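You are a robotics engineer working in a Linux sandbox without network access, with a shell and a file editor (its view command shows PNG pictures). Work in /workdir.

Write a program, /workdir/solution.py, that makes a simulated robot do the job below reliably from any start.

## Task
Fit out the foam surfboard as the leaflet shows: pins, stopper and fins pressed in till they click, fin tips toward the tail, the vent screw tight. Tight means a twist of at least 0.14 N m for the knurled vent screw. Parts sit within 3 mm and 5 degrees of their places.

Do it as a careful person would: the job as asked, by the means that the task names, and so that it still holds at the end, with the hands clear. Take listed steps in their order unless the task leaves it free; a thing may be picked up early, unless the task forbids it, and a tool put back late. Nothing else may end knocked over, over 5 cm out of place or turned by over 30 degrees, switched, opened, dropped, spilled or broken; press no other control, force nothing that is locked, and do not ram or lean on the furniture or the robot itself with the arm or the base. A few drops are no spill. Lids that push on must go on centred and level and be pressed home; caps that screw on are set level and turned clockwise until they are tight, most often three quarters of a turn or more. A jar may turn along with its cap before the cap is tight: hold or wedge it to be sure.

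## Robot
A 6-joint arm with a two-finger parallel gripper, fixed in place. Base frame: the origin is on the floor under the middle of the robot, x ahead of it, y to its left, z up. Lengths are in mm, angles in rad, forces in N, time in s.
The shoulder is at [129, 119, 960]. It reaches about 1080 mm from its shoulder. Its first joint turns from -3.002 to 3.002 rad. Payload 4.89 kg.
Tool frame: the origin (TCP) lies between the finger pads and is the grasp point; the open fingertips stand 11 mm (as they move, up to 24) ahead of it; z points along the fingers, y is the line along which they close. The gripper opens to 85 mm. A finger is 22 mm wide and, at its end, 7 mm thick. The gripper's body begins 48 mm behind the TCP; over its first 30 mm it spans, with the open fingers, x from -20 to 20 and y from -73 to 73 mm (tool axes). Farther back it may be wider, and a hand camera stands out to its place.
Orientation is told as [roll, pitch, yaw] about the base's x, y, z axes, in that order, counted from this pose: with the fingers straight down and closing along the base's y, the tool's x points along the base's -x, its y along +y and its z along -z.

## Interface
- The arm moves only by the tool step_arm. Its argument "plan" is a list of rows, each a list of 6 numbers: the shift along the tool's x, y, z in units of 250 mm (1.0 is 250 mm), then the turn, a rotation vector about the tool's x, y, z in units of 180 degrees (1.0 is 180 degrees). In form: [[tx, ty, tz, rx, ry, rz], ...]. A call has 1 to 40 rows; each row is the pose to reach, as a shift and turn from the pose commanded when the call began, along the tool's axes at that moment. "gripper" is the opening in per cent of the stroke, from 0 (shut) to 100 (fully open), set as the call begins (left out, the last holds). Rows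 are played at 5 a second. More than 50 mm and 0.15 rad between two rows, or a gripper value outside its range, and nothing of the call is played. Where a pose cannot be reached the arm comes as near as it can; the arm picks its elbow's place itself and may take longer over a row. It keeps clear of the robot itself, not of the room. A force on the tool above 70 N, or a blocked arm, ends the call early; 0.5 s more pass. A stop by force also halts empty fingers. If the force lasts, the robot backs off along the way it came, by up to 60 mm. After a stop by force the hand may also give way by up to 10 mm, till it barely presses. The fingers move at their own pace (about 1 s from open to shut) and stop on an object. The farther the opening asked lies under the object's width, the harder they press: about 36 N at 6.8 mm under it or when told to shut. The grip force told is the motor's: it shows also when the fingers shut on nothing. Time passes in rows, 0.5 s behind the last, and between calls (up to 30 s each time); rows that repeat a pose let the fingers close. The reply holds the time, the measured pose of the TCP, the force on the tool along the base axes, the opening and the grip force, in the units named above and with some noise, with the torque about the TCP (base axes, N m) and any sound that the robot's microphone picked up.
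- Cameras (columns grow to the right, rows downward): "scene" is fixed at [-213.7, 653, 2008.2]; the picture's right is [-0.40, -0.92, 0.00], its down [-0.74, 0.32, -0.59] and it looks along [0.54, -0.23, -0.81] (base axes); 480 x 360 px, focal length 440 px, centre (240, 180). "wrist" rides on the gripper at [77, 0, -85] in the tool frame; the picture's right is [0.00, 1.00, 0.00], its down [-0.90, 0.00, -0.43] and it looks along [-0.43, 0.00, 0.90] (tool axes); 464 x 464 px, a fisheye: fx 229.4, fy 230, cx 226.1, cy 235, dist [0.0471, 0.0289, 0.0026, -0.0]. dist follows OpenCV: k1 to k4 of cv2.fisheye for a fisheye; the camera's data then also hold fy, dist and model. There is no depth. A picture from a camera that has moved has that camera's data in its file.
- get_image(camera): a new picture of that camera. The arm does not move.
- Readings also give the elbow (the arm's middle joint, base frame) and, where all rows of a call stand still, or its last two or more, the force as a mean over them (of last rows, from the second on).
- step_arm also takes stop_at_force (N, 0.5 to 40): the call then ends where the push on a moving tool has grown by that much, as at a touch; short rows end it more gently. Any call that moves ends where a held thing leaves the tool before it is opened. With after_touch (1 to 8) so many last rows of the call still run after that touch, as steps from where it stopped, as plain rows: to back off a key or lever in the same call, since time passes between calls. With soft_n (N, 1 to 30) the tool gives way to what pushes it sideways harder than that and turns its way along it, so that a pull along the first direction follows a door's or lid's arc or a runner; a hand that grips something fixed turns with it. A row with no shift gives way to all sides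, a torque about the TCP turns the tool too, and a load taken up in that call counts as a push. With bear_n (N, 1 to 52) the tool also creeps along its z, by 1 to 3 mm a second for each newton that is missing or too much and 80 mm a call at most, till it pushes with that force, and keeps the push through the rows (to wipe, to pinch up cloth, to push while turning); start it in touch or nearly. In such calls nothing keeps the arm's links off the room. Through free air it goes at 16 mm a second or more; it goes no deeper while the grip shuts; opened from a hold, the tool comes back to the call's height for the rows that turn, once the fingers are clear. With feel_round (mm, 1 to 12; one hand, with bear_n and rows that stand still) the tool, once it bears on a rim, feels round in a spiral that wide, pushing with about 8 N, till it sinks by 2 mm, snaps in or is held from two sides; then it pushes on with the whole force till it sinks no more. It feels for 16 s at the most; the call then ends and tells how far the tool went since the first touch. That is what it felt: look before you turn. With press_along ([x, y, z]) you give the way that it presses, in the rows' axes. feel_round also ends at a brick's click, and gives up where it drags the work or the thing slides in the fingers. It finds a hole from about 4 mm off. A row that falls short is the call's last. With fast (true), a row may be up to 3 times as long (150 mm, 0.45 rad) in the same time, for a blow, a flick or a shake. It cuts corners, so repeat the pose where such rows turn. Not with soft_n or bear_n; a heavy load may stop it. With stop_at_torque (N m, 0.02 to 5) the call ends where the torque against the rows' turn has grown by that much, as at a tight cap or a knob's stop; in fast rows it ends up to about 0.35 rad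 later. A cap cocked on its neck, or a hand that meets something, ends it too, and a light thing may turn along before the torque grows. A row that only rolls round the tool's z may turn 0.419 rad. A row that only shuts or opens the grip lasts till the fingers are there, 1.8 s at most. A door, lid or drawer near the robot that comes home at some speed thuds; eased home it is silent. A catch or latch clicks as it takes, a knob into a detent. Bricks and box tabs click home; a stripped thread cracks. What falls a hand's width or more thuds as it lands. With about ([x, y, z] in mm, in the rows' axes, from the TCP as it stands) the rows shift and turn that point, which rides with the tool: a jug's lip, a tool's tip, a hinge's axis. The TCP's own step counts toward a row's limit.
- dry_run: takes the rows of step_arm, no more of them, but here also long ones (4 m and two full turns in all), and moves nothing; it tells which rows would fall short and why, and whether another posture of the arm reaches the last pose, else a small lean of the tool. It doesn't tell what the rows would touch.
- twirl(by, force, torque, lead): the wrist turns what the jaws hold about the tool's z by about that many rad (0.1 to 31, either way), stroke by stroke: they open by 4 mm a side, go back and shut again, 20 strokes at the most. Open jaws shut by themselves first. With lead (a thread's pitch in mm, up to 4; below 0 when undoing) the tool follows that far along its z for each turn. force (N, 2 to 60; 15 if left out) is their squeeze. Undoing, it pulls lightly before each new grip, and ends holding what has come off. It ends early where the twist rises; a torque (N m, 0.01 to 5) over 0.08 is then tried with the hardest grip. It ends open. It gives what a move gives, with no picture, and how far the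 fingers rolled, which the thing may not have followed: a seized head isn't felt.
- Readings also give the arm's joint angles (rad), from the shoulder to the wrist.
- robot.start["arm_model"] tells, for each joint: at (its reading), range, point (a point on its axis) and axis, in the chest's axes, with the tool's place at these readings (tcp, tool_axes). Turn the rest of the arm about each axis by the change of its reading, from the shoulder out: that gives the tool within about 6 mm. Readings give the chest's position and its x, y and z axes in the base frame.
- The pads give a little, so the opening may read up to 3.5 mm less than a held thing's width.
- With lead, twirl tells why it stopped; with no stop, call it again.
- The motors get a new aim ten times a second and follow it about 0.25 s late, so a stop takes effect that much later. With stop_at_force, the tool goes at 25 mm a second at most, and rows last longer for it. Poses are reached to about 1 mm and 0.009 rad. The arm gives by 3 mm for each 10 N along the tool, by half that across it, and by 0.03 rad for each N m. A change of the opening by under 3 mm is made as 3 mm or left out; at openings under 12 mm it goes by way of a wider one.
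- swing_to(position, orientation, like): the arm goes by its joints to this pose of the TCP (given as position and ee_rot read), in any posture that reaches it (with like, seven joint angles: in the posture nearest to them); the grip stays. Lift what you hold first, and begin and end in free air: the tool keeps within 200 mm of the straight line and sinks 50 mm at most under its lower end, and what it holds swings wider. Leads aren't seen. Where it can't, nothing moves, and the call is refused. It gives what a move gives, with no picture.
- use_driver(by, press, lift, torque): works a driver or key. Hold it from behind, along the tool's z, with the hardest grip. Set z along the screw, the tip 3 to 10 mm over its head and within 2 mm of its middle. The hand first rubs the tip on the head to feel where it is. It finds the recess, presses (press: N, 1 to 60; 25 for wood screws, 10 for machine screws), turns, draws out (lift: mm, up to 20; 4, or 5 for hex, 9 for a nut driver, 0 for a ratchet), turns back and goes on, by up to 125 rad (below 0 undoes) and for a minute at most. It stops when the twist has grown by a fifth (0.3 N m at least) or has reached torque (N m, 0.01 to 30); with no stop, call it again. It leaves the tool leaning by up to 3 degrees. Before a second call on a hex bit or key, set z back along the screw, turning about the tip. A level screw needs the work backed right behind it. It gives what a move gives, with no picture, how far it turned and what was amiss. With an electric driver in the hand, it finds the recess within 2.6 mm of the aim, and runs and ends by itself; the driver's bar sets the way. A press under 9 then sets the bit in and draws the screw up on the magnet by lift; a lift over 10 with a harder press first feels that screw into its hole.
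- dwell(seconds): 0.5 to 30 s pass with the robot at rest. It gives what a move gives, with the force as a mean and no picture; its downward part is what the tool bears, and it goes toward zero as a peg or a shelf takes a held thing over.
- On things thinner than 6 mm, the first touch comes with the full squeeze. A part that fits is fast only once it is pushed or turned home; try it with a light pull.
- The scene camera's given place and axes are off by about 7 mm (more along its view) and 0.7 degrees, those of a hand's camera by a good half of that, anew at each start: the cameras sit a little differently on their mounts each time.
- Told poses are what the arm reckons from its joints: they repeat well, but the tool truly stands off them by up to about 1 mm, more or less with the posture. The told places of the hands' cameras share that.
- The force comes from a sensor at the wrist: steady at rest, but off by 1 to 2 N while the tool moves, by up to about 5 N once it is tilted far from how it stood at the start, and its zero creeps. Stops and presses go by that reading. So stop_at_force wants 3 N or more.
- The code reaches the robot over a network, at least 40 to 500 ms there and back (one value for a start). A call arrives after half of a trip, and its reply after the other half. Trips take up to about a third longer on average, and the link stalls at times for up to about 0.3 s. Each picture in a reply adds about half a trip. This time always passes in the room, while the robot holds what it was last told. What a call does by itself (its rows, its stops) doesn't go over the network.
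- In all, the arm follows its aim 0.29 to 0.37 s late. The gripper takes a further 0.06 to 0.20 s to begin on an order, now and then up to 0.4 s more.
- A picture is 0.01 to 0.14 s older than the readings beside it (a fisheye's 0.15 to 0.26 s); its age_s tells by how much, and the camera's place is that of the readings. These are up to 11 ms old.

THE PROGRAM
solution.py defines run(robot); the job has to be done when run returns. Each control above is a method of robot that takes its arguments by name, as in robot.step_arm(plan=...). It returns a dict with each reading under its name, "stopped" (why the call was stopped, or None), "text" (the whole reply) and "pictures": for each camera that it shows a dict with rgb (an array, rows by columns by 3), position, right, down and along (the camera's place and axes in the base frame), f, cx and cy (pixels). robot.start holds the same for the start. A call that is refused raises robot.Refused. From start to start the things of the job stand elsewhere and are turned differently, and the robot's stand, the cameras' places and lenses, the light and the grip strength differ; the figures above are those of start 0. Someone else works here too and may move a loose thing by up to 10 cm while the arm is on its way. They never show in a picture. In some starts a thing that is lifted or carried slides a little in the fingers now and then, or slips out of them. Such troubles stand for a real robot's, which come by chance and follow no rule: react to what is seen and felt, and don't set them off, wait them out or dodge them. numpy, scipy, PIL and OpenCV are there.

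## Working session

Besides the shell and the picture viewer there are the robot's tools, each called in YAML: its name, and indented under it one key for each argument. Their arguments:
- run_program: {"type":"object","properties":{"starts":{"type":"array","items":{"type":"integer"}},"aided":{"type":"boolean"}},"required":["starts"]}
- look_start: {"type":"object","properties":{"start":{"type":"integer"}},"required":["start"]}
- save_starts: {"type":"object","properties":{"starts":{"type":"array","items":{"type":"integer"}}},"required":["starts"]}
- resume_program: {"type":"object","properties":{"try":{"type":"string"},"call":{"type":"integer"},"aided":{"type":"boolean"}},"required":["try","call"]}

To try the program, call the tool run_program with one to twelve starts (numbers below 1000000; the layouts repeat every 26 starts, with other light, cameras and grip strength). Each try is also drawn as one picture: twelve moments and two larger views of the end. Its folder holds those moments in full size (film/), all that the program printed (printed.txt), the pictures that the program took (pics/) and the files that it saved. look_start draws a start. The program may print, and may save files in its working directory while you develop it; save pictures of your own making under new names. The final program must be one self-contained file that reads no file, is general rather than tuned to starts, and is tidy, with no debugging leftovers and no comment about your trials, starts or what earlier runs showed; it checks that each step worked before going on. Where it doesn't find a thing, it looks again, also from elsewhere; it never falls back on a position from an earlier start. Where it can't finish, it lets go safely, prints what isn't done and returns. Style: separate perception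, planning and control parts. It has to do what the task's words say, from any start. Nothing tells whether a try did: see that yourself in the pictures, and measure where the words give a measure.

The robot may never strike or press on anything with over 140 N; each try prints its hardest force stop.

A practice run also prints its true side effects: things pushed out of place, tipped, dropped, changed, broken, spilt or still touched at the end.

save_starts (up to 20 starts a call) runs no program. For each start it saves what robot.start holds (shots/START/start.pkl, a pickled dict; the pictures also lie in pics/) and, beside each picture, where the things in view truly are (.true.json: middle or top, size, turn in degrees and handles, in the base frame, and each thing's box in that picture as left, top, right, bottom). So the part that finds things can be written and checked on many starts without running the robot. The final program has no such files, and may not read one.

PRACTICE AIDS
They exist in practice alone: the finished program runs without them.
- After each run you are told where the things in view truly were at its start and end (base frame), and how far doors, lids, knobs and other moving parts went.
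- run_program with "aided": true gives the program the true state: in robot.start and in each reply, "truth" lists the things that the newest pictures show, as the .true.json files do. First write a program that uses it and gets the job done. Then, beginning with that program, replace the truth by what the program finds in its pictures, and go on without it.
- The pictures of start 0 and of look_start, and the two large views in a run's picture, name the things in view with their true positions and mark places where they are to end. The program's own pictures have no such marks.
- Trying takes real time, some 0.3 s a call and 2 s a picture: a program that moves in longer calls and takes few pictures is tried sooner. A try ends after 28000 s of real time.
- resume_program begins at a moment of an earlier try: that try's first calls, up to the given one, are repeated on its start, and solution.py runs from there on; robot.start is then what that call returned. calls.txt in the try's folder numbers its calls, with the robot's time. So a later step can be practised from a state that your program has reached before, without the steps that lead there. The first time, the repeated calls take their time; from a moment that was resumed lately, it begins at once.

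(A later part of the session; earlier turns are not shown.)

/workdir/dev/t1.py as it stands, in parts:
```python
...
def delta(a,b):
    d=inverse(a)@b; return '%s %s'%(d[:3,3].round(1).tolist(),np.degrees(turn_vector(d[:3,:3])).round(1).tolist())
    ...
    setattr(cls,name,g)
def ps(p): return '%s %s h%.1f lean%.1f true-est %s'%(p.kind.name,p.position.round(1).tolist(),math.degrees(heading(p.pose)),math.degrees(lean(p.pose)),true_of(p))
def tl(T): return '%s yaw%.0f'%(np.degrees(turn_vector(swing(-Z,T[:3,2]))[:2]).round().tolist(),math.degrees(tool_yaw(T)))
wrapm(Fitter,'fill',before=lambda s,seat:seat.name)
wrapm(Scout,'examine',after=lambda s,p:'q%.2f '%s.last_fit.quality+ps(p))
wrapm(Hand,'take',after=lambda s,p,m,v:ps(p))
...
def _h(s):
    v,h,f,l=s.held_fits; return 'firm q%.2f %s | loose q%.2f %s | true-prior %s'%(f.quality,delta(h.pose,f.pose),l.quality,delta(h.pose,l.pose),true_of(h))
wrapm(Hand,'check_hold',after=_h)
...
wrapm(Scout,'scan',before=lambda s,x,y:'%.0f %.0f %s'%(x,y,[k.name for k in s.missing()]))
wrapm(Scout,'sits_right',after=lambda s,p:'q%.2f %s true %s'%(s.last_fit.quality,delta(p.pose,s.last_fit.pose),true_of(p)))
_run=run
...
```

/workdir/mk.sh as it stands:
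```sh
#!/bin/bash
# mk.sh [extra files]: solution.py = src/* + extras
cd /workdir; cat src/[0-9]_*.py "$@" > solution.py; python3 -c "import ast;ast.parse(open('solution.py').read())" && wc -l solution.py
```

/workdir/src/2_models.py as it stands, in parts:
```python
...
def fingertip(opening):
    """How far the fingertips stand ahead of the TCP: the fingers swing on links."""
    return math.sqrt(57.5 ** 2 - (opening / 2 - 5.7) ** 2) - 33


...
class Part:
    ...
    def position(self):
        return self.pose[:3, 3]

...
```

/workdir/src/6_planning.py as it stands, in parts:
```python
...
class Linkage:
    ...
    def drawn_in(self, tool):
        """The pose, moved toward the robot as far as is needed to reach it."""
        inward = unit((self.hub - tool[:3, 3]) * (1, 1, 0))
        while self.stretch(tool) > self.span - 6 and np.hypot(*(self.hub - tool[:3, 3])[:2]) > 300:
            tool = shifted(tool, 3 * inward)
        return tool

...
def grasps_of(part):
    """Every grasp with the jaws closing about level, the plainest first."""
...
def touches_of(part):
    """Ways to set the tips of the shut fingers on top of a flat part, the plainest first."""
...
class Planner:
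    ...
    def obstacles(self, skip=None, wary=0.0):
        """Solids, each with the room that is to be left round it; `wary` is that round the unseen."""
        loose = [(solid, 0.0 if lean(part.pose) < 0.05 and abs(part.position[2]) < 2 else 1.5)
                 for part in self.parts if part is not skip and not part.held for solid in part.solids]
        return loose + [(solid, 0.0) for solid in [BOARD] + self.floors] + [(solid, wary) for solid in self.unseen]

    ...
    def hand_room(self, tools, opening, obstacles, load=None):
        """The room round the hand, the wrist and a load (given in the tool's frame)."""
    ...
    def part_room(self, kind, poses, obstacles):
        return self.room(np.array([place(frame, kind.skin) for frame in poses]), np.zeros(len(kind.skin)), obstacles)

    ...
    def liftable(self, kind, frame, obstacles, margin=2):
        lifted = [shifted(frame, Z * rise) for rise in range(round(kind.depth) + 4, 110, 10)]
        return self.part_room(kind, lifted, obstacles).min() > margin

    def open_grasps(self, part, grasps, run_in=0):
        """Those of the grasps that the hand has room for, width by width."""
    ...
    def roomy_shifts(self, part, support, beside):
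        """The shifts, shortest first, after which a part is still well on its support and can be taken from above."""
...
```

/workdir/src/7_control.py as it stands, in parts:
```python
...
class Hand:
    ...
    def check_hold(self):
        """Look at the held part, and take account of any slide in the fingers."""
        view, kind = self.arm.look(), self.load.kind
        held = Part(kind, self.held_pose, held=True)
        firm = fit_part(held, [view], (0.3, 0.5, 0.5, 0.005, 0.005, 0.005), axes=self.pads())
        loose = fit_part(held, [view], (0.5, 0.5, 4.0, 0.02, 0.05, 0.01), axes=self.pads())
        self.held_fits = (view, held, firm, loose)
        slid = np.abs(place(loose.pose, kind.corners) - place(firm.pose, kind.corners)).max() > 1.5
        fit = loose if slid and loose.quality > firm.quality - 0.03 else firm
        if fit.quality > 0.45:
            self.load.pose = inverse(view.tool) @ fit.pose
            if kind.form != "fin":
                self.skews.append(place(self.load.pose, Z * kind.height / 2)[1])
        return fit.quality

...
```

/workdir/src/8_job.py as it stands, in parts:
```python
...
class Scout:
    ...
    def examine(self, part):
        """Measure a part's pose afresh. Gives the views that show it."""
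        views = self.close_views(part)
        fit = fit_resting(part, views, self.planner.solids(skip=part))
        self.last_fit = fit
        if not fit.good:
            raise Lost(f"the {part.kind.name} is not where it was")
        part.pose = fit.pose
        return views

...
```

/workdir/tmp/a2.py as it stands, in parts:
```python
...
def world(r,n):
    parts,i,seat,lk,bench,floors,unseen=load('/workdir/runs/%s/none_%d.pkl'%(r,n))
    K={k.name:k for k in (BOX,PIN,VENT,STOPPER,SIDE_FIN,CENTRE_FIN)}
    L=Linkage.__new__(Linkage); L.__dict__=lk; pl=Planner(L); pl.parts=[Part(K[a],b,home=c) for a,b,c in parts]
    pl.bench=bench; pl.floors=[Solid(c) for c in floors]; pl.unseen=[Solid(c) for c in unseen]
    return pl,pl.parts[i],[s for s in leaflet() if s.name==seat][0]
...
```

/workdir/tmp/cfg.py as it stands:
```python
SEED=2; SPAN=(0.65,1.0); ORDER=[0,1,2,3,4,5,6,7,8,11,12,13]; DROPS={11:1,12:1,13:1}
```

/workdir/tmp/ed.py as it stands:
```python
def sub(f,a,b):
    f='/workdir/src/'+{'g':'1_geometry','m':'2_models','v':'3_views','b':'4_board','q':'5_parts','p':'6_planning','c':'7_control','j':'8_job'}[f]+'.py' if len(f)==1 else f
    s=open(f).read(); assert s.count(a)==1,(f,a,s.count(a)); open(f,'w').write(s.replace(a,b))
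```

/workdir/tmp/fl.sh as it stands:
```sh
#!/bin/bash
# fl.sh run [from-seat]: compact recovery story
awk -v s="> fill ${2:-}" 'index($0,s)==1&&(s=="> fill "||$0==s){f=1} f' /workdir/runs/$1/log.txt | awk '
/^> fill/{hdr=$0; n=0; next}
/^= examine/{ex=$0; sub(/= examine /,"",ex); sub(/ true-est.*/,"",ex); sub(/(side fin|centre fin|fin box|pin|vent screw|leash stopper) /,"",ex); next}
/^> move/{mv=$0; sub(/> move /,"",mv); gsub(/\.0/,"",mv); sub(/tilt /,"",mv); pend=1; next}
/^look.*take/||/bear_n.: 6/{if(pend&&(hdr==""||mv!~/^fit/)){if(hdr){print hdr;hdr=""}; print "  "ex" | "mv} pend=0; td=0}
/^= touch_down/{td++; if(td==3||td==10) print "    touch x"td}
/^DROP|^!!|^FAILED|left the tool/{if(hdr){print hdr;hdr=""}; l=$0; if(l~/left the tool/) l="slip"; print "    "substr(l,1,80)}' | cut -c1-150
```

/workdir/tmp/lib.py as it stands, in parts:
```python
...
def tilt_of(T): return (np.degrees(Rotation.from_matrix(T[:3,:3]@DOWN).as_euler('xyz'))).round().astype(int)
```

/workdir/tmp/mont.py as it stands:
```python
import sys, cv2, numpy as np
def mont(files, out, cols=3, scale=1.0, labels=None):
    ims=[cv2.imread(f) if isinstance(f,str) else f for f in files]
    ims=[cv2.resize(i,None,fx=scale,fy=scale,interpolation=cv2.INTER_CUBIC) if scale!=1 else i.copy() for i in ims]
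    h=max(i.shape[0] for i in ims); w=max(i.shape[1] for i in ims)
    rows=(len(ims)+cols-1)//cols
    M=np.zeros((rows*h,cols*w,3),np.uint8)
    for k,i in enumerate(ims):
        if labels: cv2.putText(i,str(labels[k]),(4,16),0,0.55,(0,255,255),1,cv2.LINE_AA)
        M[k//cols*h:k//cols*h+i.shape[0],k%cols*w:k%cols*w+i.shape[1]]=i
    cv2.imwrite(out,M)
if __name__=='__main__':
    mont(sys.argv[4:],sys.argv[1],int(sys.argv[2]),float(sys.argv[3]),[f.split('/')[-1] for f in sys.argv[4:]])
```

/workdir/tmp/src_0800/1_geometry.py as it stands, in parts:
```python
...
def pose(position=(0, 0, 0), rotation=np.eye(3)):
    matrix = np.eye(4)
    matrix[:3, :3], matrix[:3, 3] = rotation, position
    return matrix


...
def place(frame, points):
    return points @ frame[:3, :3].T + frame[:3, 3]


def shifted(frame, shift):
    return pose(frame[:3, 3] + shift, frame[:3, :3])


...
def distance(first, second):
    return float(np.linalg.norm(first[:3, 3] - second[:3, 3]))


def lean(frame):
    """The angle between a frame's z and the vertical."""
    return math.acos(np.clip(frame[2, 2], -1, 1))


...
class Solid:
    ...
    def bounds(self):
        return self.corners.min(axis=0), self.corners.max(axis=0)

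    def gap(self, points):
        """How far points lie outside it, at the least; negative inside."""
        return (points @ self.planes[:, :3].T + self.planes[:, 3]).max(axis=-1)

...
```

```bash
cd /workdir; cat tmp/a7.py; echo ------; cat tmp/a11.py; echo -----; cat tmp/a2.py; echo ----; cat tmp/lib.py; nproc
```

```text
from lib import *
for lay in (0,2,4,6,10,14,17):
  row=[]
  for step in (11,12,13):
    pl=true_world(lay); seats=leaflet()
    for i,seat in enumerate(seats[:step+1]):
        c=[p for p in pl.parts if p.kind is seat.kind and p not in [s.part for s in seats]]
        p=min(c,key=lambda p:distance(p.pose,seat.pose))
        if i<step: p.pose=seat.pose; seat.part=p
    for face in (1,-1):
        p.pose=pose((255,face*40,3),turn(X*face*np.pi/2)); m=pl.sticking_move(p,seat)
        if m:
            T=m.goal@m.grasp.hold; J,r=pl.linkage.wrist(T); a=np.degrees(np.arccos(abs(unit(J[1]-J[2])@T[:3,2])))
            row.append('%s %.0f s%.0f'%(m.goal[:2,3].round().astype(int).tolist(),a,pl.linkage.span-pl.linkage.stretch(T)))
        else: row.append('NONE')
  print(lay,pl.linkage.hub.round(),round(pl.linkage.offset),row)
------
from lib import *
lay=4; step=13
pl=true_world(lay); seats=leaflet()
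for i,seat in enumerate(seats[:step+1]):
    c=[p for p in pl.parts if p.kind is seat.kind and p not in [s.part for s in seats]]
    p=min(c,key=lambda p:distance(p.pose,seat.pose))
    if i<step: p.pose=seat.pose; seat.part=p
p.pose=pose((255,40,3),turn(X*np.pi/2)); obs=pl.obstacles(skip=p)
end=pose((0,0,14),turn(Z*np.pi)); left=[(s,0) for s in Part(p.kind,end).solids]
for g in grasps_of(p):
    T=end@g.hold
    if T[2,0]<0: continue
    b=-T[:3,2]
    print(round(g.width),g.hold[1,3].round(),T[:3,3].round(),T[:3,1].round(2),'obs',[pl.hand_room([shifted(T,b*k)],g.opening,obs)[0].round().item() for k in (0,4,8,12,16,24)],
      'up',[pl.hand_room([shifted(T,b*k+Z*z) for z in range(0,120,6)],g.opening,obs+left).min().round(1).item() for k in (0,4,6,8,12)])
-----
from lib import *
def world(r,n):
    parts,i,seat,lk,bench,floors,unseen=load('/workdir/runs/%s/none_%d.pkl'%(r,n))
    K={k.name:k for k in (BOX,PIN,VENT,STOPPER,SIDE_FIN,CENTRE_FIN)}
    L=Linkage.__new__(Linkage); L.__dict__=lk; pl=Planner(L); pl.parts=[Part(K[a],b,home=c) for a,b,c in parts]
    pl.bench=bench; pl.floors=[Solid(c) for c in floors]; pl.unseen=[Solid(c) for c in unseen]
    return pl,pl.parts[i],[s for s in leaflet() if s.name==seat][0]
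def show(m): return m and (m.manner,tilt_of(m.grasp.tool),m.goal[:3,3].round(),m.grasp.run_in)
if __name__=='__main__':
    pl,p,seat=world('028_start4',40); W=views_of('028_start4'); V=views_of('028_start0')
    pl.parts.remove(p)
    for views,(x,y),S in ((W[32:36],(-19,192),pl.solids()),(V[28:32],(-33,312),[BOARD])):
        vol=ColourVolume(views,np.array([x-190,y-170,-100]),(x+150,y+170,60),4,S,pl.floors)
        for g in vol.guesses(BOX,BOX.rests)[:21]:
            f=fit_resting(Part(BOX,g),views,S)
            if f.quality>0.55: print(f.pose[:3,3].round(1),'lean %.0f q%.2f d%.1f'%(np.degrees(lean(f.pose)),f.quality,f.doubt),plausible(Part(BOX,f.pose),S,pl.floors))
        print()
        if x==-19: q=find_parts([vol],BOX,BOX.rests,pl.parts,3)
    print([(a.position.round(1),np.degrees(lean(a.pose)).round()) for a in q])
    p=q[0]; pl.parts.append(p); f=fit_resting(p,W[36:38],pl.solids(skip=p)); p.pose=f.pose; print(f.quality,f.doubt,p.position,np.degrees(heading(p.pose)),np.degrees(lean(p.pose)))
    print(show(pl.next_move(p,seat)))
----
import glob, pickle, json, os, sys, time
from mont import mont
for f in sorted(glob.glob('/workdir/src/[0-9]_*.py')): exec(compile(open(f).read(),f,'exec'))
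def load(f): return pickle.load(open(f,'rb'))
def true_board(T):
    f=[x for x in T if x['name']=='centre fin'][0]; yaw=math.radians(f['yaw']+90); B=turn(Z*yaw)
    return pose(np.array([*f['centre'][:2],830])-B@[130,380,0],B)
def bgr(v,g=1.0): return np.ascontiguousarray((255*(v.rgb[...,::-1]/255)**g).astype(np.uint8))
def views_of(run):
    d=run if os.path.isdir(run) else '/workdir/runs/'+run
    M=load(d+'/views.pkl'); F=sorted(glob.glob(d+'/pics/*_wrist.png'),key=lambda f:int(os.path.basename(f).split('_')[0]))[1:]
    F=F[len(F)-len(M):]; V=[]
    for m,f in zip(M,F):
        p={k:(np.array(x) if isinstance(x,list) else x) for k,x in json.load(open(f[:-3]+'json')).items()}; p['rgb']=cv2.imread(f)[...,::-1]
        cam=Camera(p); cam.mount=m['mount']; cam.white=m['white']
        v=View(cam,p,m['frame'],m['tool'],m['opening']); v.meta=m; V.append(v)
    return V
KIND={'fin box':(BOX,-4),'push pin':(PIN,-3.5),'knurled vent screw':(VENT,1),'leash stopper':(STOPPER,0),'side fin':(SIDE_FIN,42.5),'centre fin':(CENTRE_FIN,47.5)}
def true_parts(v,truth=None):
    out=[]
    for x in truth or v.meta['truth']:
        if x['name'] not in KIND: continue
        k,dz=KIND[x['name']]; T=pose(x['centre'],turn(Z*math.radians(x['yaw']+90)))@pose((10.5 if k.form=='fin' else 0,0,-dz))
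        p=Part(k,inverse(v.meta['frame'])@T); p.tilt=x['tilt']; out.append(p)
    return out
RUNS=['013_start0','013_start2','013_start14']+['014_start%d'%i for i in (1,5,6,11,17,22,45)]
def all_true(V):
    P=[]
    for v in V[-24:]:
        for p in true_parts(v):
            if not any(distance(p.pose,q.pose)<10 for q in P): P.append(p)
    return P
def rewhite(V):
    c=[v for v in V if 'measure_board' in v.meta['tag']][-8:]; w=deck_white(c)
    for v in V: v.camera.white=w
    return V
def overlay(v,parts,k=2,g=0.8,others=(),crop=None):
    im=cv2.resize(bgr(v,g),None,fx=k,fy=k,interpolation=cv2.INTER_CUBIC); U=[]
    for p in parts:
        P,_=visible_outline(p,v,others); U+=list(v.project(place(p.pose,p.kind.corners))*k)
        for uv in (v.project(P)+.5)*k-.5: cv2.circle(im,(int(round(uv[0])),int(round(uv[1]))),0 if k<3 else 1,(0,255,0) if p.kind.colour not in('green','teal') else (255,0,255),-1)
    if crop:
        c=(np.min(U,0)+np.max(U,0))/2; im=cv2.getRectSubPix(im,(crop,crop),(float(round(c[0])),float(round(c[1]))))
    return im
def true_world(i):
    s=load('/workdir/shots/%d/start.pkl'%i); T={}
    for f in glob.glob('/workdir/shots/%d/pics/*.true.json'%i):
        t=json.load(open(f)); t=t['things'] if isinstance(t,dict) else t
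        for x in t: T[(x['name'],*x['centre'])]=x
    T=list(T.values()); B=true_board(T)
    class v: meta=dict(frame=B)
    P=[p for p in true_parts(v,T) if p.kind is BOX]
    P+=[Part(PIN,pose((u,w,-62))) for u in (-50,0,50) for w in (-265,-325)]+[Part(VENT,pose((105,-265,-62))),Part(STOPPER,pose((105,-325,-62)))]
    P+=[Part(SIDE_FIN,pose((140,w,-67))) for w in (260,320)]+[Part(CENTRE_FIN,pose((140,380,-67)))]
    for p in P: p.home=None if p.kind is BOX else p.pose.copy()
    lk=Linkage(s['arm_model'],np.array(s['chest position'])); lk.hub=place(inverse(B),lk.hub)
    pl=Planner(lk); pl.parts=P; pl.learn_bench(); return pl
def tilt_of(T): return (np.degrees(Rotation.from_matrix(T[:3,:3]@DOWN).as_euler('xyz'))).round().astype(int)
2
```

```bash
cd /workdir/tmp; python3 - <<'E'
from ed import sub
sub('p','''        for first, second in ((Z, Z), (back, back), (back, Z), (level, level)):
            bend = self.linkage.drawn_in(shifted(tool, first * 12))
''','''        for first, second in ((12 * Z, Z), (12 * back, back), (12 * back, Z), (8 * back, Z), (4 * back, Z),
                              (12 * level, level)):
            bend = self.linkage.drawn_in(shifted(tool, first))
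''')
E
time python3 a7.py
```

```text
0 [-648.   87.  130.] 134 ['[0, 0] 38 s78', '[0, 0] 39 s112', '[0, 0] 38 s90', '[0, 0] 39 s112', '[0, 0] 38 s90', '[0, 0] 39 s112']
2 [-531.  330.  130.] 134 ['[0, 0] 56 s23', '[0, 0] 59 s49', '[0, 0] 57 s34', '[0, 0] 59 s49', '[0, 0] 57 s34', '[0, 0] 59 s49']
4 [-631.  130.  130.] 134 ['[0, 0] 41 s72', '[0, 0] 43 s104', '[0, 0] 41 s83', '[0, 0] 43 s104', '[0, 0] 41 s83', '[0, 0] 43 s104']
6 [-549.  188.  130.] 134 ['[0, 0] 49 s108', '[0, 0] 51 s138', '[0, 0] 49 s119', '[0, 0] 51 s138', '[0, 0] 49 s119', '[0, 0] 51 s137']
10 [-531.  130.  130.] 134 ['[0, 0] 47 s157', '[120, -122] 48 s16', '[0, 0] 47 s169', '[0, 0] 49 s188', '[0, 0] 47 s168', '[0, 0] 49 s188']
14 [-649.  173.  130.] 134 ['[0, 0] 42 s34', '[0, 0] 44 s66', '[0, 0] 43 s45', '[0, 0] 44 s66', '[0, 0] 43 s45', '[0, 0] 44 s66']
17 [-431.  230.  130.] 134 ['[0, 0] 59 s167', '[120, -122] 58 s19', '[0, 0] 60 s177', '[0, 0] 62 s192', '[0, 0] 60 s177', '[0, 0] 62 s192']
real	0m11.319s
user	0m11.314s
sys	0m0.204s
```

```bash
cd /workdir; python3 - <<'E'
import sys; sys.path.insert(0,'tmp')
from ed import sub
sub('c','        self.held_fits = (view, held, firm, loose)\n','')
s=open('src/8_job.py').read(); s=s.replace('        self.last_fit = fit\n',''); open('src/8_job.py','w').write(s)
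s=open('dev/t1.py').read()
s=s.replace("def ps(p):","""FITS=[]; REST=[None]
_fp=fit_part
def fit_part(part,*a,**k):
    r=_fp(part,*a,**k); FITS.append((replace(part),r)); del FITS[:-3]; return r
_fr=fit_resting
def fit_resting(*a,**k):
    REST[0]=_fr(*a,**k); return REST[0]
def ps(p):""")
s=s.replace("'q%.2f '%s.last_fit.quality+ps(p)","'q%.2f '%REST[0].quality+ps(p)")
s=s.replace("v,h,f,l=s.held_fits;","(h,f),(_,l)=FITS[-2:];")
s=s.replace("(s.last_fit.quality,delta(p.pose,s.last_fit.pose)","(FITS[-1][1].quality,delta(p.pose,FITS[-1][1].pose)")
open('dev/t1.py','w').write(s)
E
grep -n "last_fit\|held_fits" src/*.py dev/t1.py; awk 'length>116{print FILENAME":"FNR": "length}' src/*.py; python3 -m pyflakes --version; python3 -m flake8 --version
```

```text
src/6_planning.py:184: 120
src/6_planning.py:191: 118
src/6_planning.py:223: 117
src/6_planning.py:324: 118
src/6_planning.py:329: 123
src/6_planning.py:333: 125
src/6_planning.py:335: 117
src/6_planning.py:347: 122
src/6_planning.py:350: 128
src/7_control.py:120: 124
src/7_control.py:172: 126
src/8_job.py:160: 120
python3.13: No module named pyflakes
python3.13: No module named flake8
```

```bash
cd /workdir/tmp; python3 - <<'E'
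from ed import sub
sub('p','''        plain = next((grasp for grasp in grasps_of(flat) if self.hand_room([grasp.tool], grasp.opening, bare) > 0.8), None)
''','''        plain = next((grasp for grasp in grasps_of(flat)
                      if self.hand_room([grasp.tool], grasp.opening, bare) > 0.8), None)
''')
sub('p','''        shifts = [shift for shift in shifts if support.gap(core + shift).max() < 0 and min(core[:, 0] + shift[0]) > rearmost]
''','''        shifts = [shift for shift in shifts
                  if support.gap(core + shift).max() < 0 and min(core[:, 0] + shift[0]) > rearmost]
''')
sub('p','''        rooms = np.array([self.part_room(kind, [shifted(part.pose, step) for step in way], beside).min() for way in ways])
''','''        rooms = np.array([self.part_room(kind, [shifted(part.pose, step) for step in way], beside).min()
                          for way in ways])
''')
sub('p','''        for manner, grasps, run_ins, least in (("drag", grasps_of(part), (0, 52), snug), ("slide", touches_of(part), (0,), -9)):
''','''        for manner, grasps, run_ins, least in (("drag", grasps_of(part), (0, 52), snug),
                                               ("slide", touches_of(part), (0,), -9)):
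''')
sub('c','''            if wanted is not None or distance(arm.tool, waypoint) > 1.5 or np.abs(arm.tool - waypoint)[:3, :3].max() > 0.02:
''','''            there = distance(arm.tool, waypoint) < 1.5 and np.abs(arm.tool - waypoint)[:3, :3].max() < 0.02
            if wanted is not None or not there:
''')
sub('c','''        return pose(place(tool, Z * (fingertip(self.arm.opening) - 8)), np.column_stack([ahead, side, np.cross(ahead, side)]))
''','''        middle = place(tool, Z * (fingertip(self.arm.opening) - 8))
        return pose(middle, np.column_stack([ahead, side, np.cross(ahead, side)]))
''')
E
cd ..; ./mk.sh dev/log.py dev/t1.py
```

```text
1960 solution.py
```

run_program:
  starts: [100,101,110,118]
  aided: true

```text
start 100: the program ran to its end; ended at 1040 s after 579 calls; force stops 0; side effects: none; picture: runs/030_start100/film.png
truly, at the start (base frame, mm): fin box middle [378.0, 530.0, 752.0], turned -43.0 degrees; fin box middle [333.0, 572.0, 752.0], turned -46.0 degrees; fin box middle [265.0, 647.0, 752.0], turned -61.0 degrees; push pin middle [733.0, 174.0, 765.0], turned -45.0 degrees; push pin middle [775.0, 132.0, 765.0], turned -45.0 degrees; push pin middle [768.0, 209.0, 765.0], turned -45.0 degrees; push pin middle [810.0, 167.0, 765.0], turned -45.0 degrees; push pin middle [803.0, 245.0, 765.0], turned -45.0 degrees; push pin middle [846.0, 202.0, 765.0], turned -45.0 degrees; knurled vent screw middle [842.0, 284.0, 769.0], turned -45.0 degrees; leash stopper middle [885.0, 241.0, 768.0], turned -45.0 degrees; centre fin middle [404.0, 757.0, 810.0], turned -45.0 degrees; side fin middle [446.0, 715.0, 805.0], turned -45.0 degrees; side fin middle [489.0, 672.0, 805.0], turned -45.0 degrees
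truly, at the end (base frame, mm): fin box middle [580.0, 397.0, 826.0], turned -45.0 degrees; fin box middle [579.0, 568.0, 826.0], turned -45.0 degrees; fin box middle [752.0, 395.0, 826.0], turned -45.0 degrees; push pin middle [535.0, 351.0, 835.0], turned -45.0 degrees; push pin middle [797.0, 441.0, 835.0], turned -45.0 degrees; push pin middle [534.0, 523.0, 835.0], turned -45.0 degrees; push pin middle [706.0, 350.0, 835.0], turned -45.0 degrees; push pin middle [626.0, 442.0, 835.0], turned -46.0 degrees; push pin middle [624.0, 613.0, 835.0], turned -45.0 degrees; knurled vent screw middle [690.0, 506.0, 831.0], turned -44.0 degrees; leash stopper middle [609.0, 312.0, 830.0], turned -44.0 degrees; centre fin middle [573.0, 390.0, 886.0], turned -45.0 degrees; side fin middle [572.0, 561.0, 881.0], turned -45.0 degrees; side fin middle [745.0, 388.0, 881.0], turned -45.0 degrees
right fin box: the fin box is not where it was
The board is fitted out.

start 101: the program ran to its end; ended at 913 s after 568 calls; force stops 0; side effects: none; picture: runs/030_start101/film.png
truly, at the start (base frame, mm): fin box middle [411.0, 520.0, 752.0], turned -40.0 degrees; fin box middle [370.0, 575.0, 752.0], turned -47.0 degrees; fin box middle [266.0, 663.0, 752.0], turned -54.0 degrees; push pin middle [733.0, 174.0, 765.0], turned -45.0 degrees; push pin middle [775.0, 132.0, 765.0], turned -45.0 degrees; push pin middle [768.0, 209.0, 765.0], turned -45.0 degrees; push pin middle [810.0, 167.0, 765.0], turned -45.0 degrees; push pin middle [803.0, 245.0, 765.0], turned -45.0 degrees; push pin middle [846.0, 202.0, 765.0], turned -45.0 degrees; centre fin middle [404.0, 757.0, 810.0], turned -45.0 degrees; side fin middle [446.0, 715.0, 805.0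], turned -45.0 degrees; side fin middle [489.0, 672.0, 805.0], turned -45.0 degrees
truly, at the end (base frame, mm): fin box middle [752.0, 395.0, 826.0], turned -45.0 degrees; fin box middle [580.0, 396.0, 826.0], turned -45.0 degrees; fin box middle [579.0, 568.0, 826.0], turned -45.0 degrees; push pin middle [535.0, 351.0, 835.0], turned -45.0 degrees; push pin middle [797.0, 441.0, 835.0], turned -45.0 degrees; push pin middle [534.0, 523.0, 835.0], turned -64.0 degrees; push pin middle [706.0, 350.0, 835.0], turned -45.0 degrees; push pin middle [626.0, 442.0, 835.0], turned -39.0 degrees; push pin middle [624.0, 613.0, 835.0], turned -45.0 degrees; knurled vent screw middle [690.0, 506.0, 831.0], turned -45.0 degrees; leash stopper middle [609.0, 312.0, 830.0], turned -45.0 degrees; centre fin middle [573.0, 390.0, 886.0], turned -45.0 degrees; side fin middle [572.0, 561.0, 881.0], turned -45.0 degrees; side fin middle [745.0, 388.0, 881.0], turned -45.0 degrees
The board is fitted out.

start 110: the program ran to its end; ended at 998 s after 569 calls; force stops 0; side effects: none; picture: runs/030_start110/film.png
truly, at the start (base frame, mm): fin box middle [486.0, 445.0, 752.0], turned -44.0 degrees; fin box middle [357.0, 421.0, 752.0], turned -52.0 degrees; fin box middle [276.0, 492.0, 752.0], turned -13.0 degrees; push pin middle [733.0, 33.0, 765.0], turned -45.0 degrees; push pin middle [775.0, -10.0, 765.0], turned -45.0 degrees; push pin middle [768.0, 68.0, 765.0], turned -45.0 degrees; push pin middle [810.0, 25.0, 765.0], turned -45.0 degrees; push pin middle [803.0, 103.0, 765.0], turned -45.0 degrees; push pin middle [846.0, 61.0, 765.0], turned -45.0 degrees; knurled vent screw middle [842.0, 142.0, 769.0], turned -45.0 degrees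; leash stopper middle [885.0, 100.0, 768.0], turned -45.0 degrees; centre fin middle [404.0, 616.0, 810.0], turned -45.0 degrees; side fin middle [446.0, 573.0, 805.0], turned -45.0 degrees; side fin middle [489.0, 531.0, 805.0], turned -45.0 degrees
truly, at the end (base frame, mm): fin box middle [751.0, 254.0, 826.0], turned -45.0 degrees; fin box middle [581.0, 256.0, 826.0], turned -45.0 degrees; fin box middle [579.0, 426.0, 826.0], turned -45.0 degrees; push pin middle [535.0, 210.0, 835.0], turned -45.0 degrees; push pin middle [797.0, 299.0, 835.0], turned -45.0 degrees; push pin middle [534.0, 381.0, 835.0], turned -46.0 degrees; push pin middle [706.0, 209.0, 835.0], turned -45.0 degrees; push pin middle [626.0, 301.0, 835.0], turned -45.0 degrees; push pin middle [624.0, 472.0, 835.0], turned -45.0 degrees; knurled vent screw middle [690.0, 365.0, 831.0], turned -42.0 degrees; leash stopper middle [609.0, 170.0, 830.0], turned -45.0 degrees; centre fin middle [573.0, 248.0, 886.0], turned -45.0 degrees; side fin middle [572.0, 419.0, 881.0], turned -45.0 degrees; side fin middle [745.0, 247.0, 881.0], turned -45.0 degrees
The board is fitted out.

start 118: the program ran to its end; ended at 1158 s after 583 calls; force stops 0; side effects: none; picture: runs/030_start118/film.png
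truly, at the start (base frame, mm): fin box middle [582.0, -474.0, 752.0], turned -147.0 degrees; fin box middle [576.0, -345.0, 752.0], turned -145.0 degrees; fin box middle [658.0, -259.0, 752.0], turned -117.0 degrees; push pin middle [174.0, -733.0, 765.0], turned -135.0 degrees; push pin middle [132.0, -775.0, 765.0], turned -135.0 degrees; push pin middle [209.0, -768.0, 765.0], turned -135.0 degrees; push pin middle [167.0, -810.0, 765.0], turned -135.0 degrees; push pin middle [245.0, -803.0, 765.0], turned -135.0 degrees; push pin middle [202.0, -846.0, 765.0], turned -135.0 degrees; knurled vent screw middle [284.0, -842.0, 769.0], turned -135.0 degrees; leash stopper middle [241.0, -885.0, 768.0], turned -135.0 degrees; centre fin middle [757.0, -404.0, 810.0], turned -135.0 degrees; side fin middle [715.0, -446.0, 805.0], turned -135.0 degrees; side fin middle [673.0, -488.0, 805.0], turned -135.0 degrees
truly, at the end (base frame, mm): fin box middle [395.0, -752.0, 826.0], turned -135.0 degrees; fin box middle [397.0, -580.0, 826.0], turned -135.0 degrees; fin box middle [568.0, -579.0, 826.0], turned -135.0 degrees; push pin middle [352.0, -535.0, 835.0], turned -135.0 degrees; push pin middle [441.0, -797.0, 835.0], turned -134.0 degrees; push pin middle [523.0, -534.0, 835.0], turned -134.0 degrees; push pin middle [350.0, -706.0, 835.0], turned -136.0 degrees; push pin middle [442.0, -626.0, 835.0], turned -135.0 degrees; push pin middle [613.0, -624.0, 835.0], turned -135.0 degrees; knurled vent screw middle [506.0, -690.0, 831.0], turned -133.0 degrees; leash stopper middle [312.0, -609.0, 830.0], turned -135.0 degrees; centre fin middle [390.0, -573.0, 886.0], turned -135.0 degrees; side fin middle [561.0, -572.0, 881.0], turned -135.0 degrees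; side fin middle [388.0, -745.0, 881.0], turned -135.0 degrees
The board is fitted out.
```

```bash
cd /workdir; cp -r src tmp/src_0830; echo 'SEED=3; SPAN=(0.2,1.0); ORDER=[0,1,2,3,4,5,6,7,8,9,10]; DROPS={4:1,7:1,9:1,10:1}' > tmp/cfg.py; ./mk.sh dev/log.py dev/t1.py tmp/cfg.py dev/drop.py
```

```text
1993 solution.py
```

run_program:
  starts: [0,4,10]
  aided: true

```text
start 0: the program ran to its end; ended at 1157 s after 730 calls; force stops 0; side effects: none; picture: runs/031_start0/film.png
truly, at the start (base frame, mm): fin box middle [391.0, 549.0, 752.0], turned -36.0 degrees; fin box middle [336.0, 595.0, 752.0], turned -50.0 degrees; fin box middle [276.0, 650.0, 752.0], turned -42.0 degrees; push pin middle [732.0, 174.0, 765.0], turned -45.0 degrees; push pin middle [775.0, 132.0, 765.0], turned -45.0 degrees; push pin middle [768.0, 210.0, 765.0], turned -45.0 degrees; push pin middle [810.0, 167.0, 765.0], turned -45.0 degrees; push pin middle [803.0, 245.0, 765.0], turned -45.0 degrees; push pin middle [846.0, 203.0, 765.0], turned -45.0 degrees; knurled vent screw middle [842.0, 284.0, 769.0], turned -45.0 degrees; leash stopper middle [884.0, 241.0, 768.0], turned -45.0 degrees; centre fin middle [403.0, 757.0, 810.0], turned -45.0 degrees; side fin middle [446.0, 715.0, 805.0], turned -45.0 degrees; side fin middle [488.0, 673.0, 805.0], turned -45.0 degrees
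truly, at the end (base frame, mm): fin box middle [580.0, 397.0, 826.0], turned -45.0 degrees; fin box middle [579.0, 568.0, 826.0], turned -45.0 degrees; fin box middle [752.0, 396.0, 826.0], turned -45.0 degrees; push pin middle [535.0, 352.0, 835.0], turned -45.0 degrees; push pin middle [534.0, 523.0, 835.0], turned -22.0 degrees; push pin middle [706.0, 350.0, 835.0], turned 47.0 degrees; push pin middle [624.0, 613.0, 835.0], turned 161.0 degrees; knurled vent screw middle [690.0, 507.0, 831.0], turned -43.0 degrees; leash stopper middle [747.0, 303.0, 754.0], turned 116.0 degrees; centre fin middle [403.0, 757.0, 810.0], turned -45.0 degrees; side fin middle [446.0, 715.0, 805.0], turned -45.0 degrees; side fin middle [488.0, 673.0, 805.0], turned -45.0 degrees; leaflet middle [1123.0, 274.0, 873.0], turned -57.0 degrees
left fin box: the fin box was moved
centre front pin: dropped on purpose
left front pin: the part slipped out of the fingers
right rear pin: dropped on purpose
vent screw: dropped on purpose
leash stopper: dropped on purpose
FAILED leash stopper the leash stopper lies where the fingers cannot take it
Not done: leash stopper, right fin, left fin, centre fin

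start 4: the program ran to its end; ended at 1198 s after 717 calls; force stops 0; side effects: none; picture: runs/031_start4/film.png
truly, at the start (base frame, mm): fin box middle [672.0, 62.0, 752.0], turned -78.0 degrees; fin box middle [660.0, 168.0, 752.0], turned -90.0 degrees; fin box middle [655.0, 258.0, 752.0], turned -89.0 degrees; push pin middle [641.0, -395.0, 765.0], turned -90.0 degrees; push pin middle [641.0, -455.0, 765.0], turned -90.0 degrees; push pin middle [691.0, -395.0, 765.0], turned -90.0 degrees; push pin middle [691.0, -455.0, 765.0], turned -90.0 degrees; push pin middle [741.0, -395.0, 765.0], turned -90.0 degrees; push pin middle [741.0, -455.0, 765.0], turned -90.0 degrees; knurled vent screw middle [796.0, -395.0, 769.0], turned -90.0 degrees; leash stopper middle [796.0, -455.0, 768.0], turned -90.0 degrees; centre fin middle [821.0, 250.0, 810.0], turned -90.0 degrees; side fin middle [821.0, 190.0, 805.0], turned -90.0 degrees; side fin middle [821.0, 130.0, 805.0], turned -90.0 degrees
truly, at the end (base frame, mm): fin box middle [811.0, -252.0, 826.0], turned -90.0 degrees; fin box middle [691.0, -130.0, 826.0], turned -90.0 degrees; fin box middle [811.0, -8.0, 826.0], turned -90.0 degrees; push pin middle [627.0, -130.0, 835.0], turned -90.0 degrees; push pin middle [875.0, -252.0, 835.0], turned -90.0 degrees; push pin middle [747.0, -8.0, 835.0], turned -90.0 degrees; push pin middle [747.0, -252.0, 835.0], turned -156.0 degrees; push pin middle [755.0, -130.0, 835.0], turned 170.0 degrees; push pin middle [875.0, -8.0, 835.0], turned -90.0 degrees; knurled vent screw middle [846.0, -130.0, 831.0], turned 104.0 degrees; leash stopper middle [651.0, -210.0, 830.0], turned -26.0 degrees; centre fin middle [821.0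, 250.0, 810.0], turned -90.0 degrees; side fin middle [821.0, 190.0, 805.0], turned -90.0 degrees; side fin middle [821.0, 130.0, 805.0], turned -90.0 degrees
centre front pin: dropped on purpose
right rear pin: dropped on purpose
vent screw: dropped on purpose
leash stopper: dropped on purpose
Not done: right fin, left fin, centre fin

start 10: the program ran to its end; ended at 1476 s after 979 calls; force stops 0; side effects: none; picture: runs/031_start10/film.png
truly, at the start (base frame, mm): fin box middle [639.0, 72.0, 752.0], turned -96.0 degrees; fin box middle [562.0, 152.0, 752.0], turned -93.0 degrees; fin box middle [560.0, 290.0, 752.0], turned -99.0 degrees; push pin middle [541.0, -395.0, 765.0], turned -90.0 degrees; push pin middle [541.0, -455.0, 765.0], turned -90.0 degrees; push pin middle [591.0, -395.0, 765.0], turned -90.0 degrees; push pin middle [591.0, -455.0, 765.0], turned -90.0 degrees; push pin middle [641.0, -395.0, 765.0], turned -90.0 degrees; push pin middle [641.0, -455.0, 765.0], turned -90.0 degrees; knurled vent screw middle [696.0, -395.0, 769.0], turned -90.0 degrees; leash stopper middle [696.0, -455.0, 768.0], turned -90.0 degrees; centre fin middle [721.0, 250.0, 810.0], turned -90.0 degrees; side fin middle [721.0, 190.0, 805.0], turned -90.0 degrees; side fin middle [721.0, 130.0, 805.0], turned -90.0 degrees
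truly, at the end (base frame, mm): fin box middle [711.0, -252.0, 826.0], turned -90.0 degrees; fin box middle [591.0, -130.0, 826.0], turned -90.0 degrees; fin box middle [711.0, -8.0, 826.0], turned -90.0 degrees; push pin middle [527.0, -130.0, 835.0], turned -90.0 degrees; push pin middle [647.0, -8.0, 835.0], turned -89.0 degrees; push pin middle [647.0, -252.0, 835.0], turned 175.0 degrees; push pin middle [655.0, -130.0, 835.0], turned -166.0 degrees; knurled vent screw middle [746.0, -130.0, 831.0], turned -5.0 degrees; leash stopper middle [551.0, -210.0, 830.0], turned -95.0 degrees; centre fin middle [721.0, 250.0, 810.0], turned -90.0 degrees; side fin middle [721.0, 190.0, 805.0], turned -90.0 degrees; side fin middle [721.0, 130.0, 805.0], turned -90.0 degrees
centre front pin: dropped on purpose
left front pin: the part slipped out of the fingers
right rear pin: dropped on purpose
vent screw: dropped on purpose
vent screw: the part slipped out of the fingers
vent screw: the vent screw is not where it was
leash stopper: dropped on purpose
Not done: right fin, left fin, centre fin
```

```bash
cd /workdir; for s in 0 4 10; do echo == $s; tmp/fl.sh 031_start$s; done; ls runs/031_start0/*.pkl
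```

```text
== 0
> fill left fin box
    !! take Lost('the fin box was moved')
  q0.90 [-53.8, 236.0, -74.9] h-179.5 lean0.0 | fit [0, -0] yaw0 -> [0, 0] yaw-0 at [120, 122, 0] w34  0s
> fill centre front pin
    DROP at [  57. -193.   69.]
  q0.94 [-25.2, -172.7, -81.8] h-97.6 lean90.0 | drag [-0, 0] yaw82 -> [-0, 0] yaw82 at [-25, -183, -82] w18  1s
  q0.91 [-27.4, -182.5, -80.9] h82.0 lean90.0 | stick [48, -7] yaw-98 -> [-11, -40] yaw-15 at [64, 0, 8] w18  0s
  q0.95 [64.3, -0.3, 22.1] h-14.7 lean0.0 | fit [0, -0] yaw0 -> [0, 0] yaw-0 at [64, 0, 8] w18  0s
> fill left front pin
    slip
  q0.99 [197.1, 180.8, 8.7] h-110.1 lean90.0 | stick [48, -5] yaw84 -> [40, 11] yaw-75 at [184, 122, 8] w18  0s
  q0.90 [184.4, 123.7, 15.8] h-74.7 lean0.0 | fit [-0, -0] yaw0 -> [0, 0] yaw-0 at [184, 122, 8] w18  0s
> fill right rear pin
    DROP at [  16. -280.   69.]
  q0.96 [44.6, -313.3, -53.2] h137.4 lean90.0 | stick [-33, -36] yaw-43 -> [36, 21] yaw-60 at [56, -122, 8] w18  0s
  q0.88 [55.4, -120.6, 22.3] h-60.1 lean0.0 | fit [0, 0] yaw-0 -> [0, 0] yaw-0 at [56, -122, 8] w18  0s
> fill vent screw
    DROP at [156. -48.  61.]
  q0.80 [156.6, -46.7, 11.6] h-59.4 lean0.0 | fit [0, -0] yaw1 -> [0, 0] yaw-0 at [155, 0, 0] w28  0s
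> fill leash stopper
    DROP at [  61. -243.   55.]
    !! fill Unfinished('the leash stopper lies where the fingers cannot take it')
    FAILED the leash stopper lies where the fingers cannot take it
== 4
> fill right fin box
  q0.89 [-19.1, 192.2, -74.9] h12.4 lean0.0 | drag [-5, -31] yaw9 -> [-5, -31] yaw9 at [-19, 222, -75] w34  11s
  q0.89 [-19.3, 217.2, -74.9] h7.3 lean0.0 | fit [0, -0] yaw7 -> [0, 0] yaw-0 at [120, -122, 0] w34  0s
> fill centre front pin
    DROP at [  63. -120.   71.]
  q0.86 [68.5, -101.1, 10.4] h124.4 lean101.5 | stick [-50, -31] yaw122 -> [-11, -42] yaw-15 at [64, 0, 8] w18  0s
  q0.82 [60.2, 4.0, 19.8] h-15.1 lean11.3 | fit [4, -10] yaw-0 -> [0, 0] yaw-0 at [64, 0, 8] w18  0s
> fill right rear pin
    DROP at [  61. -145.   69.]
  q0.91 [72.2, -130.5, 17.1] h81.0 lean90.0 | stick [-48, 8] yaw81 -> [-21, -36] yaw-30 at [56, -122, 8] w18  0s
  q0.88 [56.1, -121.6, 18.9] h-29.8 lean0.0 | fit [0, 0] yaw0 -> [0, 0] yaw-0 at [56, -122, 8] w18  0s
> fill vent screw
    DROP at [ 140. -120.   61.]
  q0.85 [139.7, -125.3, 15.7] h-69.7 lean42.8 | stick [19, -0] yaw89 -> [23, 6] yaw-75 at [106, -265, -64] w28  0s
  q0.77 [105.2, -265.1, -61.7] h-75.5 lean0.0 | fit [0, -0] yaw-1 -> [0, 0] yaw-0 at [155, 0, 0] w28  0s
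> fill leash stopper
    DROP at [  72. -266.   55.]
  q0.82 [68.9, -318.5, -47.0] h-93.6 lean90.0 | stick [29, -1] yaw-93 -> [-30, -53] yaw-30 at [-40, -80, 0] w30  0s
  q0.70 [-42.1, -79.5, 0.8] h-29.8 lean11.5 | fit [1, 12] yaw0 -> [0, 0] yaw-0 at [-40, -80, 0] w30  0s
== 10
> fill right fin box
  q0.89 [47.8, 201.7, -74.6] h174.3 lean0.0 | drag [-3, -29] yaw-6 -> [-3, -29] yaw-6 at [-2, 232, -75] w34  4s
  q0.89 [-2.7, 231.5, -74.9] h-6.3 lean0.0 | fit [0, -0] yaw-6 -> [0, 0] yaw-0 at [120, -122, 0] w34  0s
> fill centre front pin
    DROP at [  62. -144.   70.]
  q0.92 [63.0, -114.3, 21.3] h-110.6 lean180.0 | lay [-29, 0] yaw90 -> [-30, -53] yaw-30 at [-51, 73, 10] w18  3s
  q0.95 [-51.6, 66.9, 8.5] h-29.1 lean90.0 | stick [24, 42] yaw-29 -> [-21, -36] yaw-30 at [64, 0, 8] w18  0s
  q0.92 [66.9, -3.7, 17.4] h-30.0 lean0.0 | fit [0, 0] yaw-0 -> [0, 0] yaw-0 at [64, 0, 8] w18  0s
> fill left front pin
    slip
  q0.98 [176.6, 90.2, 8.8] h56.9 lean90.0 | stick [-43, 24] yaw61 -> [-21, 36] yaw-150 at [184, 122, 8] w18  0s
  q0.96 [184.3, 122.7, 21.9] h-150.0 lean0.0 | fit [-0, -0] yaw0 -> [0, 0] yaw-0 at [184, 122, 8] w18  0s
> fill right rear pin
    DROP at [  22. -257.   70.]
  q0.78 [40.5, -217.4, -76.8] h150.9 lean180.0 | lay [0, -0] yaw90 -> [0, 0] yaw-30 at [60, -62, 14] w18  3s
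  q0.99 [60.9, -62.1, 13.5] h-19.3 lean180.0 | lay [0, 58] yaw-0 -> [-16, -27] yaw-30 at [54, -59, 10] w18  8s
  q0.94 [55.1, -60.1, 8.9] h-29.8 lean90.0 | stick [19, 34] yaw-30 -> [-26, -44] yaw-30 at [56, -122, 8] w18  0s
  q0.94 [56.6, -122.2, 17.4] h-30.3 lean0.0 | fit [0, 0] yaw-0 -> [0, 0] yaw-0 at [56, -122, 8] w18  0s
> fill vent screw
    DROP at [ 133. -145.   61.]
  q0.78 [132.6, -164.4, 13.3] h-89.6 lean90.0 | stick [58, 0] yaw-90 -> [-16, -27] yaw-30 at [105, -265, -62] w28  0s
  q0.86 [104.8, -264.9, -61.8] h-29.3 lean0.0 | fit [-0, -0] yaw1 -> [0, 0] yaw-0 at [155, 0, 0] w28  0s
    slip
  q0.93 [104.7, -264.0, -48.8] h-42.8 lean180.0 | lay [47, -13] yaw75 -> [21, 36] yaw-30 at [66, -66, 15] w28  1s
    !! examine Lost('the vent screw is not where it was')
    !! examine Lost('the vent screw is not where it was')
  q0.77 [101.8, -78.8, 13.9] h2.6 lean90.0 | lay [-0, 0] yaw3 -> [0, 0] yaw-30 at [54, -58, 15] w28  1s
  q0.93 [56.4, -52.7, 13.6] h-32.1 lean90.0 | stick [15, 25] yaw-32 -> [59, -16] yaw75 at [105, -265, -62] w28  0s
  q0.84 [105.7, -264.0, -61.7] h74.9 lean0.0 | fit [-0, -0] yaw-0 -> [0, 0] yaw-0 at [155, 0, 0] w28  0s
> fill leash stopper
    DROP at [  83. -284.   56.]
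  q0.94 [79.7, -280.1, -48.4] h-0.0 lean0.0 | fit [-0, -0] yaw-0 -> [0, 0] yaw-0 at [-40, -80, 0] w30  0s
runs/031_start0/none_147.pkl
runs/031_start0/views.pkl
```

View /workdir/runs/031_start0/film.png

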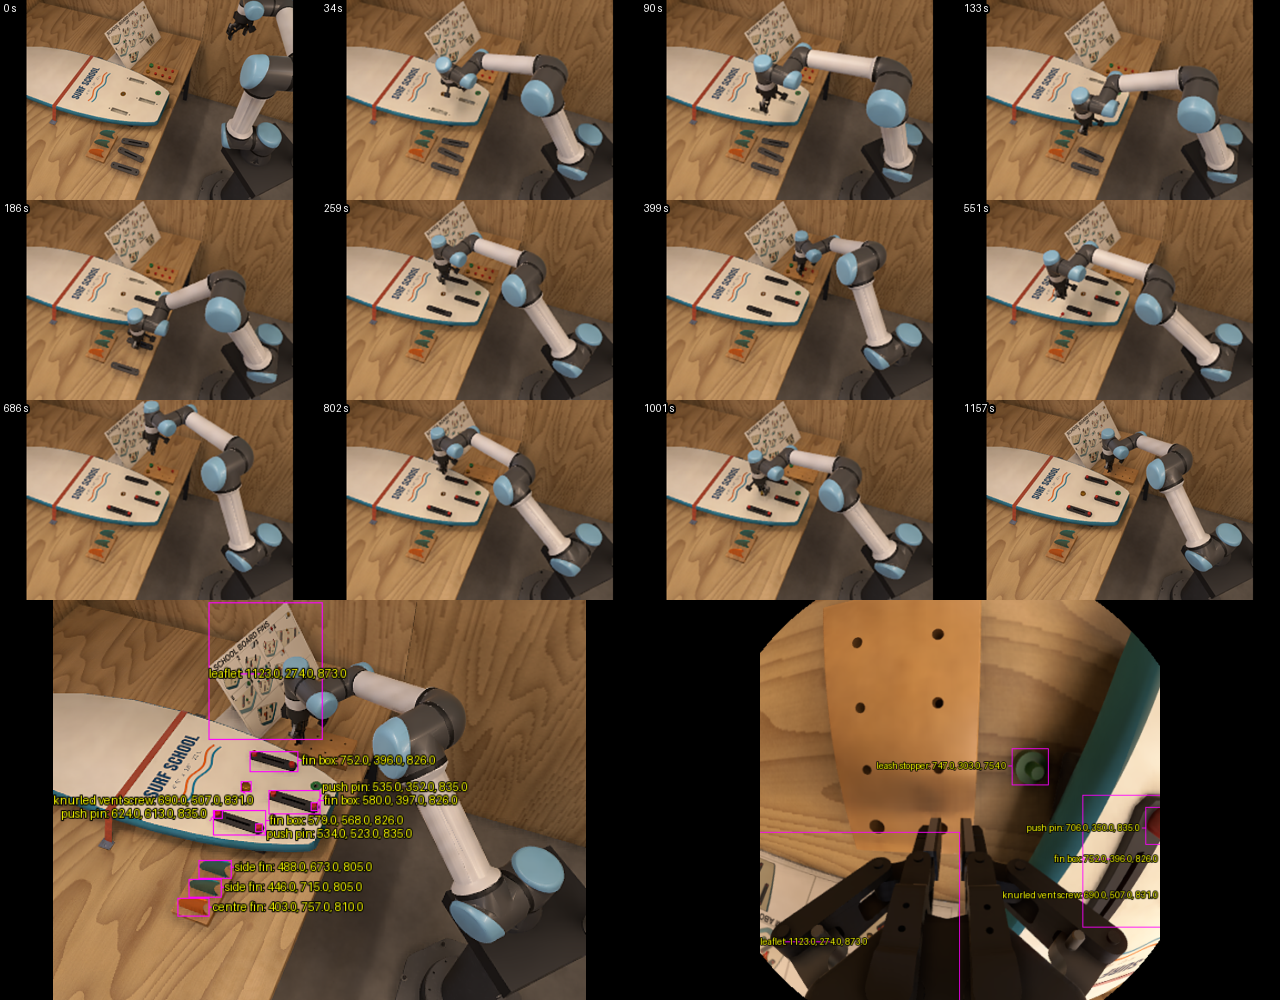

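```bash
cd /workdir/tmp; cat > a12.py <<'E'
from lib import *
from a2 import world, show
pl,p,seat=world('031_start0',147)
print(p.position.round(1),np.degrees(lean(p.pose)),[ (f.bounds[0].round(),f.bounds[1].round()) for f in pl.floors])
obs=pl.obstacles(skip=p); support=pl.floors[0]
beside=[(s,m) for s,m in obs if s is not support]
print('liftable',pl.liftable(p.kind,p.pose,obs), pl.part_room(p.kind,[p.pose],beside))
sh=list(itertools.islice(pl.roomy_shifts(p,support,beside),100)); print(len(sh),[s[:2].tolist() for s in sh[:12]])
for ri in (0,52):
    g=list(itertools.islice(pl.open_grasps(p,grasps_of(p),ri),16)); print(ri,[(tl.tolist(),round(x.width)) for x in g for tl in [tilt_of(x.tool)]])
E
python3 a12.py
```

```text
[  51.9 -184.6  -77.5] 179.99952148138746 [(array([-900., -900., -191.]), array([900., 900., -92.])), (array([ -79., -360., -101.]), array([ 140., -232.,  -63.])), (array([  85.,  238., -101.]), array([197., 401., -71.]))]
liftable False [17.5121029]
6 [[110.0, -90.0], [110.0, -100.0], [110.0, -110.0], [110.0, -120.0], [110.0, -130.0], [110.0, -140.0]]
0 [([0, -10, 76], 30), ([0, -10, 76], 30), ([0, -10, 76], 30), ([0, -19, 76], 30), ([0, 19, -104], 30)]
52 [([0, -10, 76], 30), ([0, -19, 76], 30), ([0, 19, -104], 30), ([0, -29, 61], 30), ([0, -29, 76], 30), ([0, -29, 91], 30), ([0, -19, 76], 30), ([0, -10, 76], 30), ([0, 29, -89], 30), ([0, 29, -104], 30), ([0, 19, -104], 30), ([0, 29, -119], 30), ([0, -19, 76], 30), ([0, -10, 76], 30), ([0, -29, 76], 30), ([0, -19, 76], 30)]
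```

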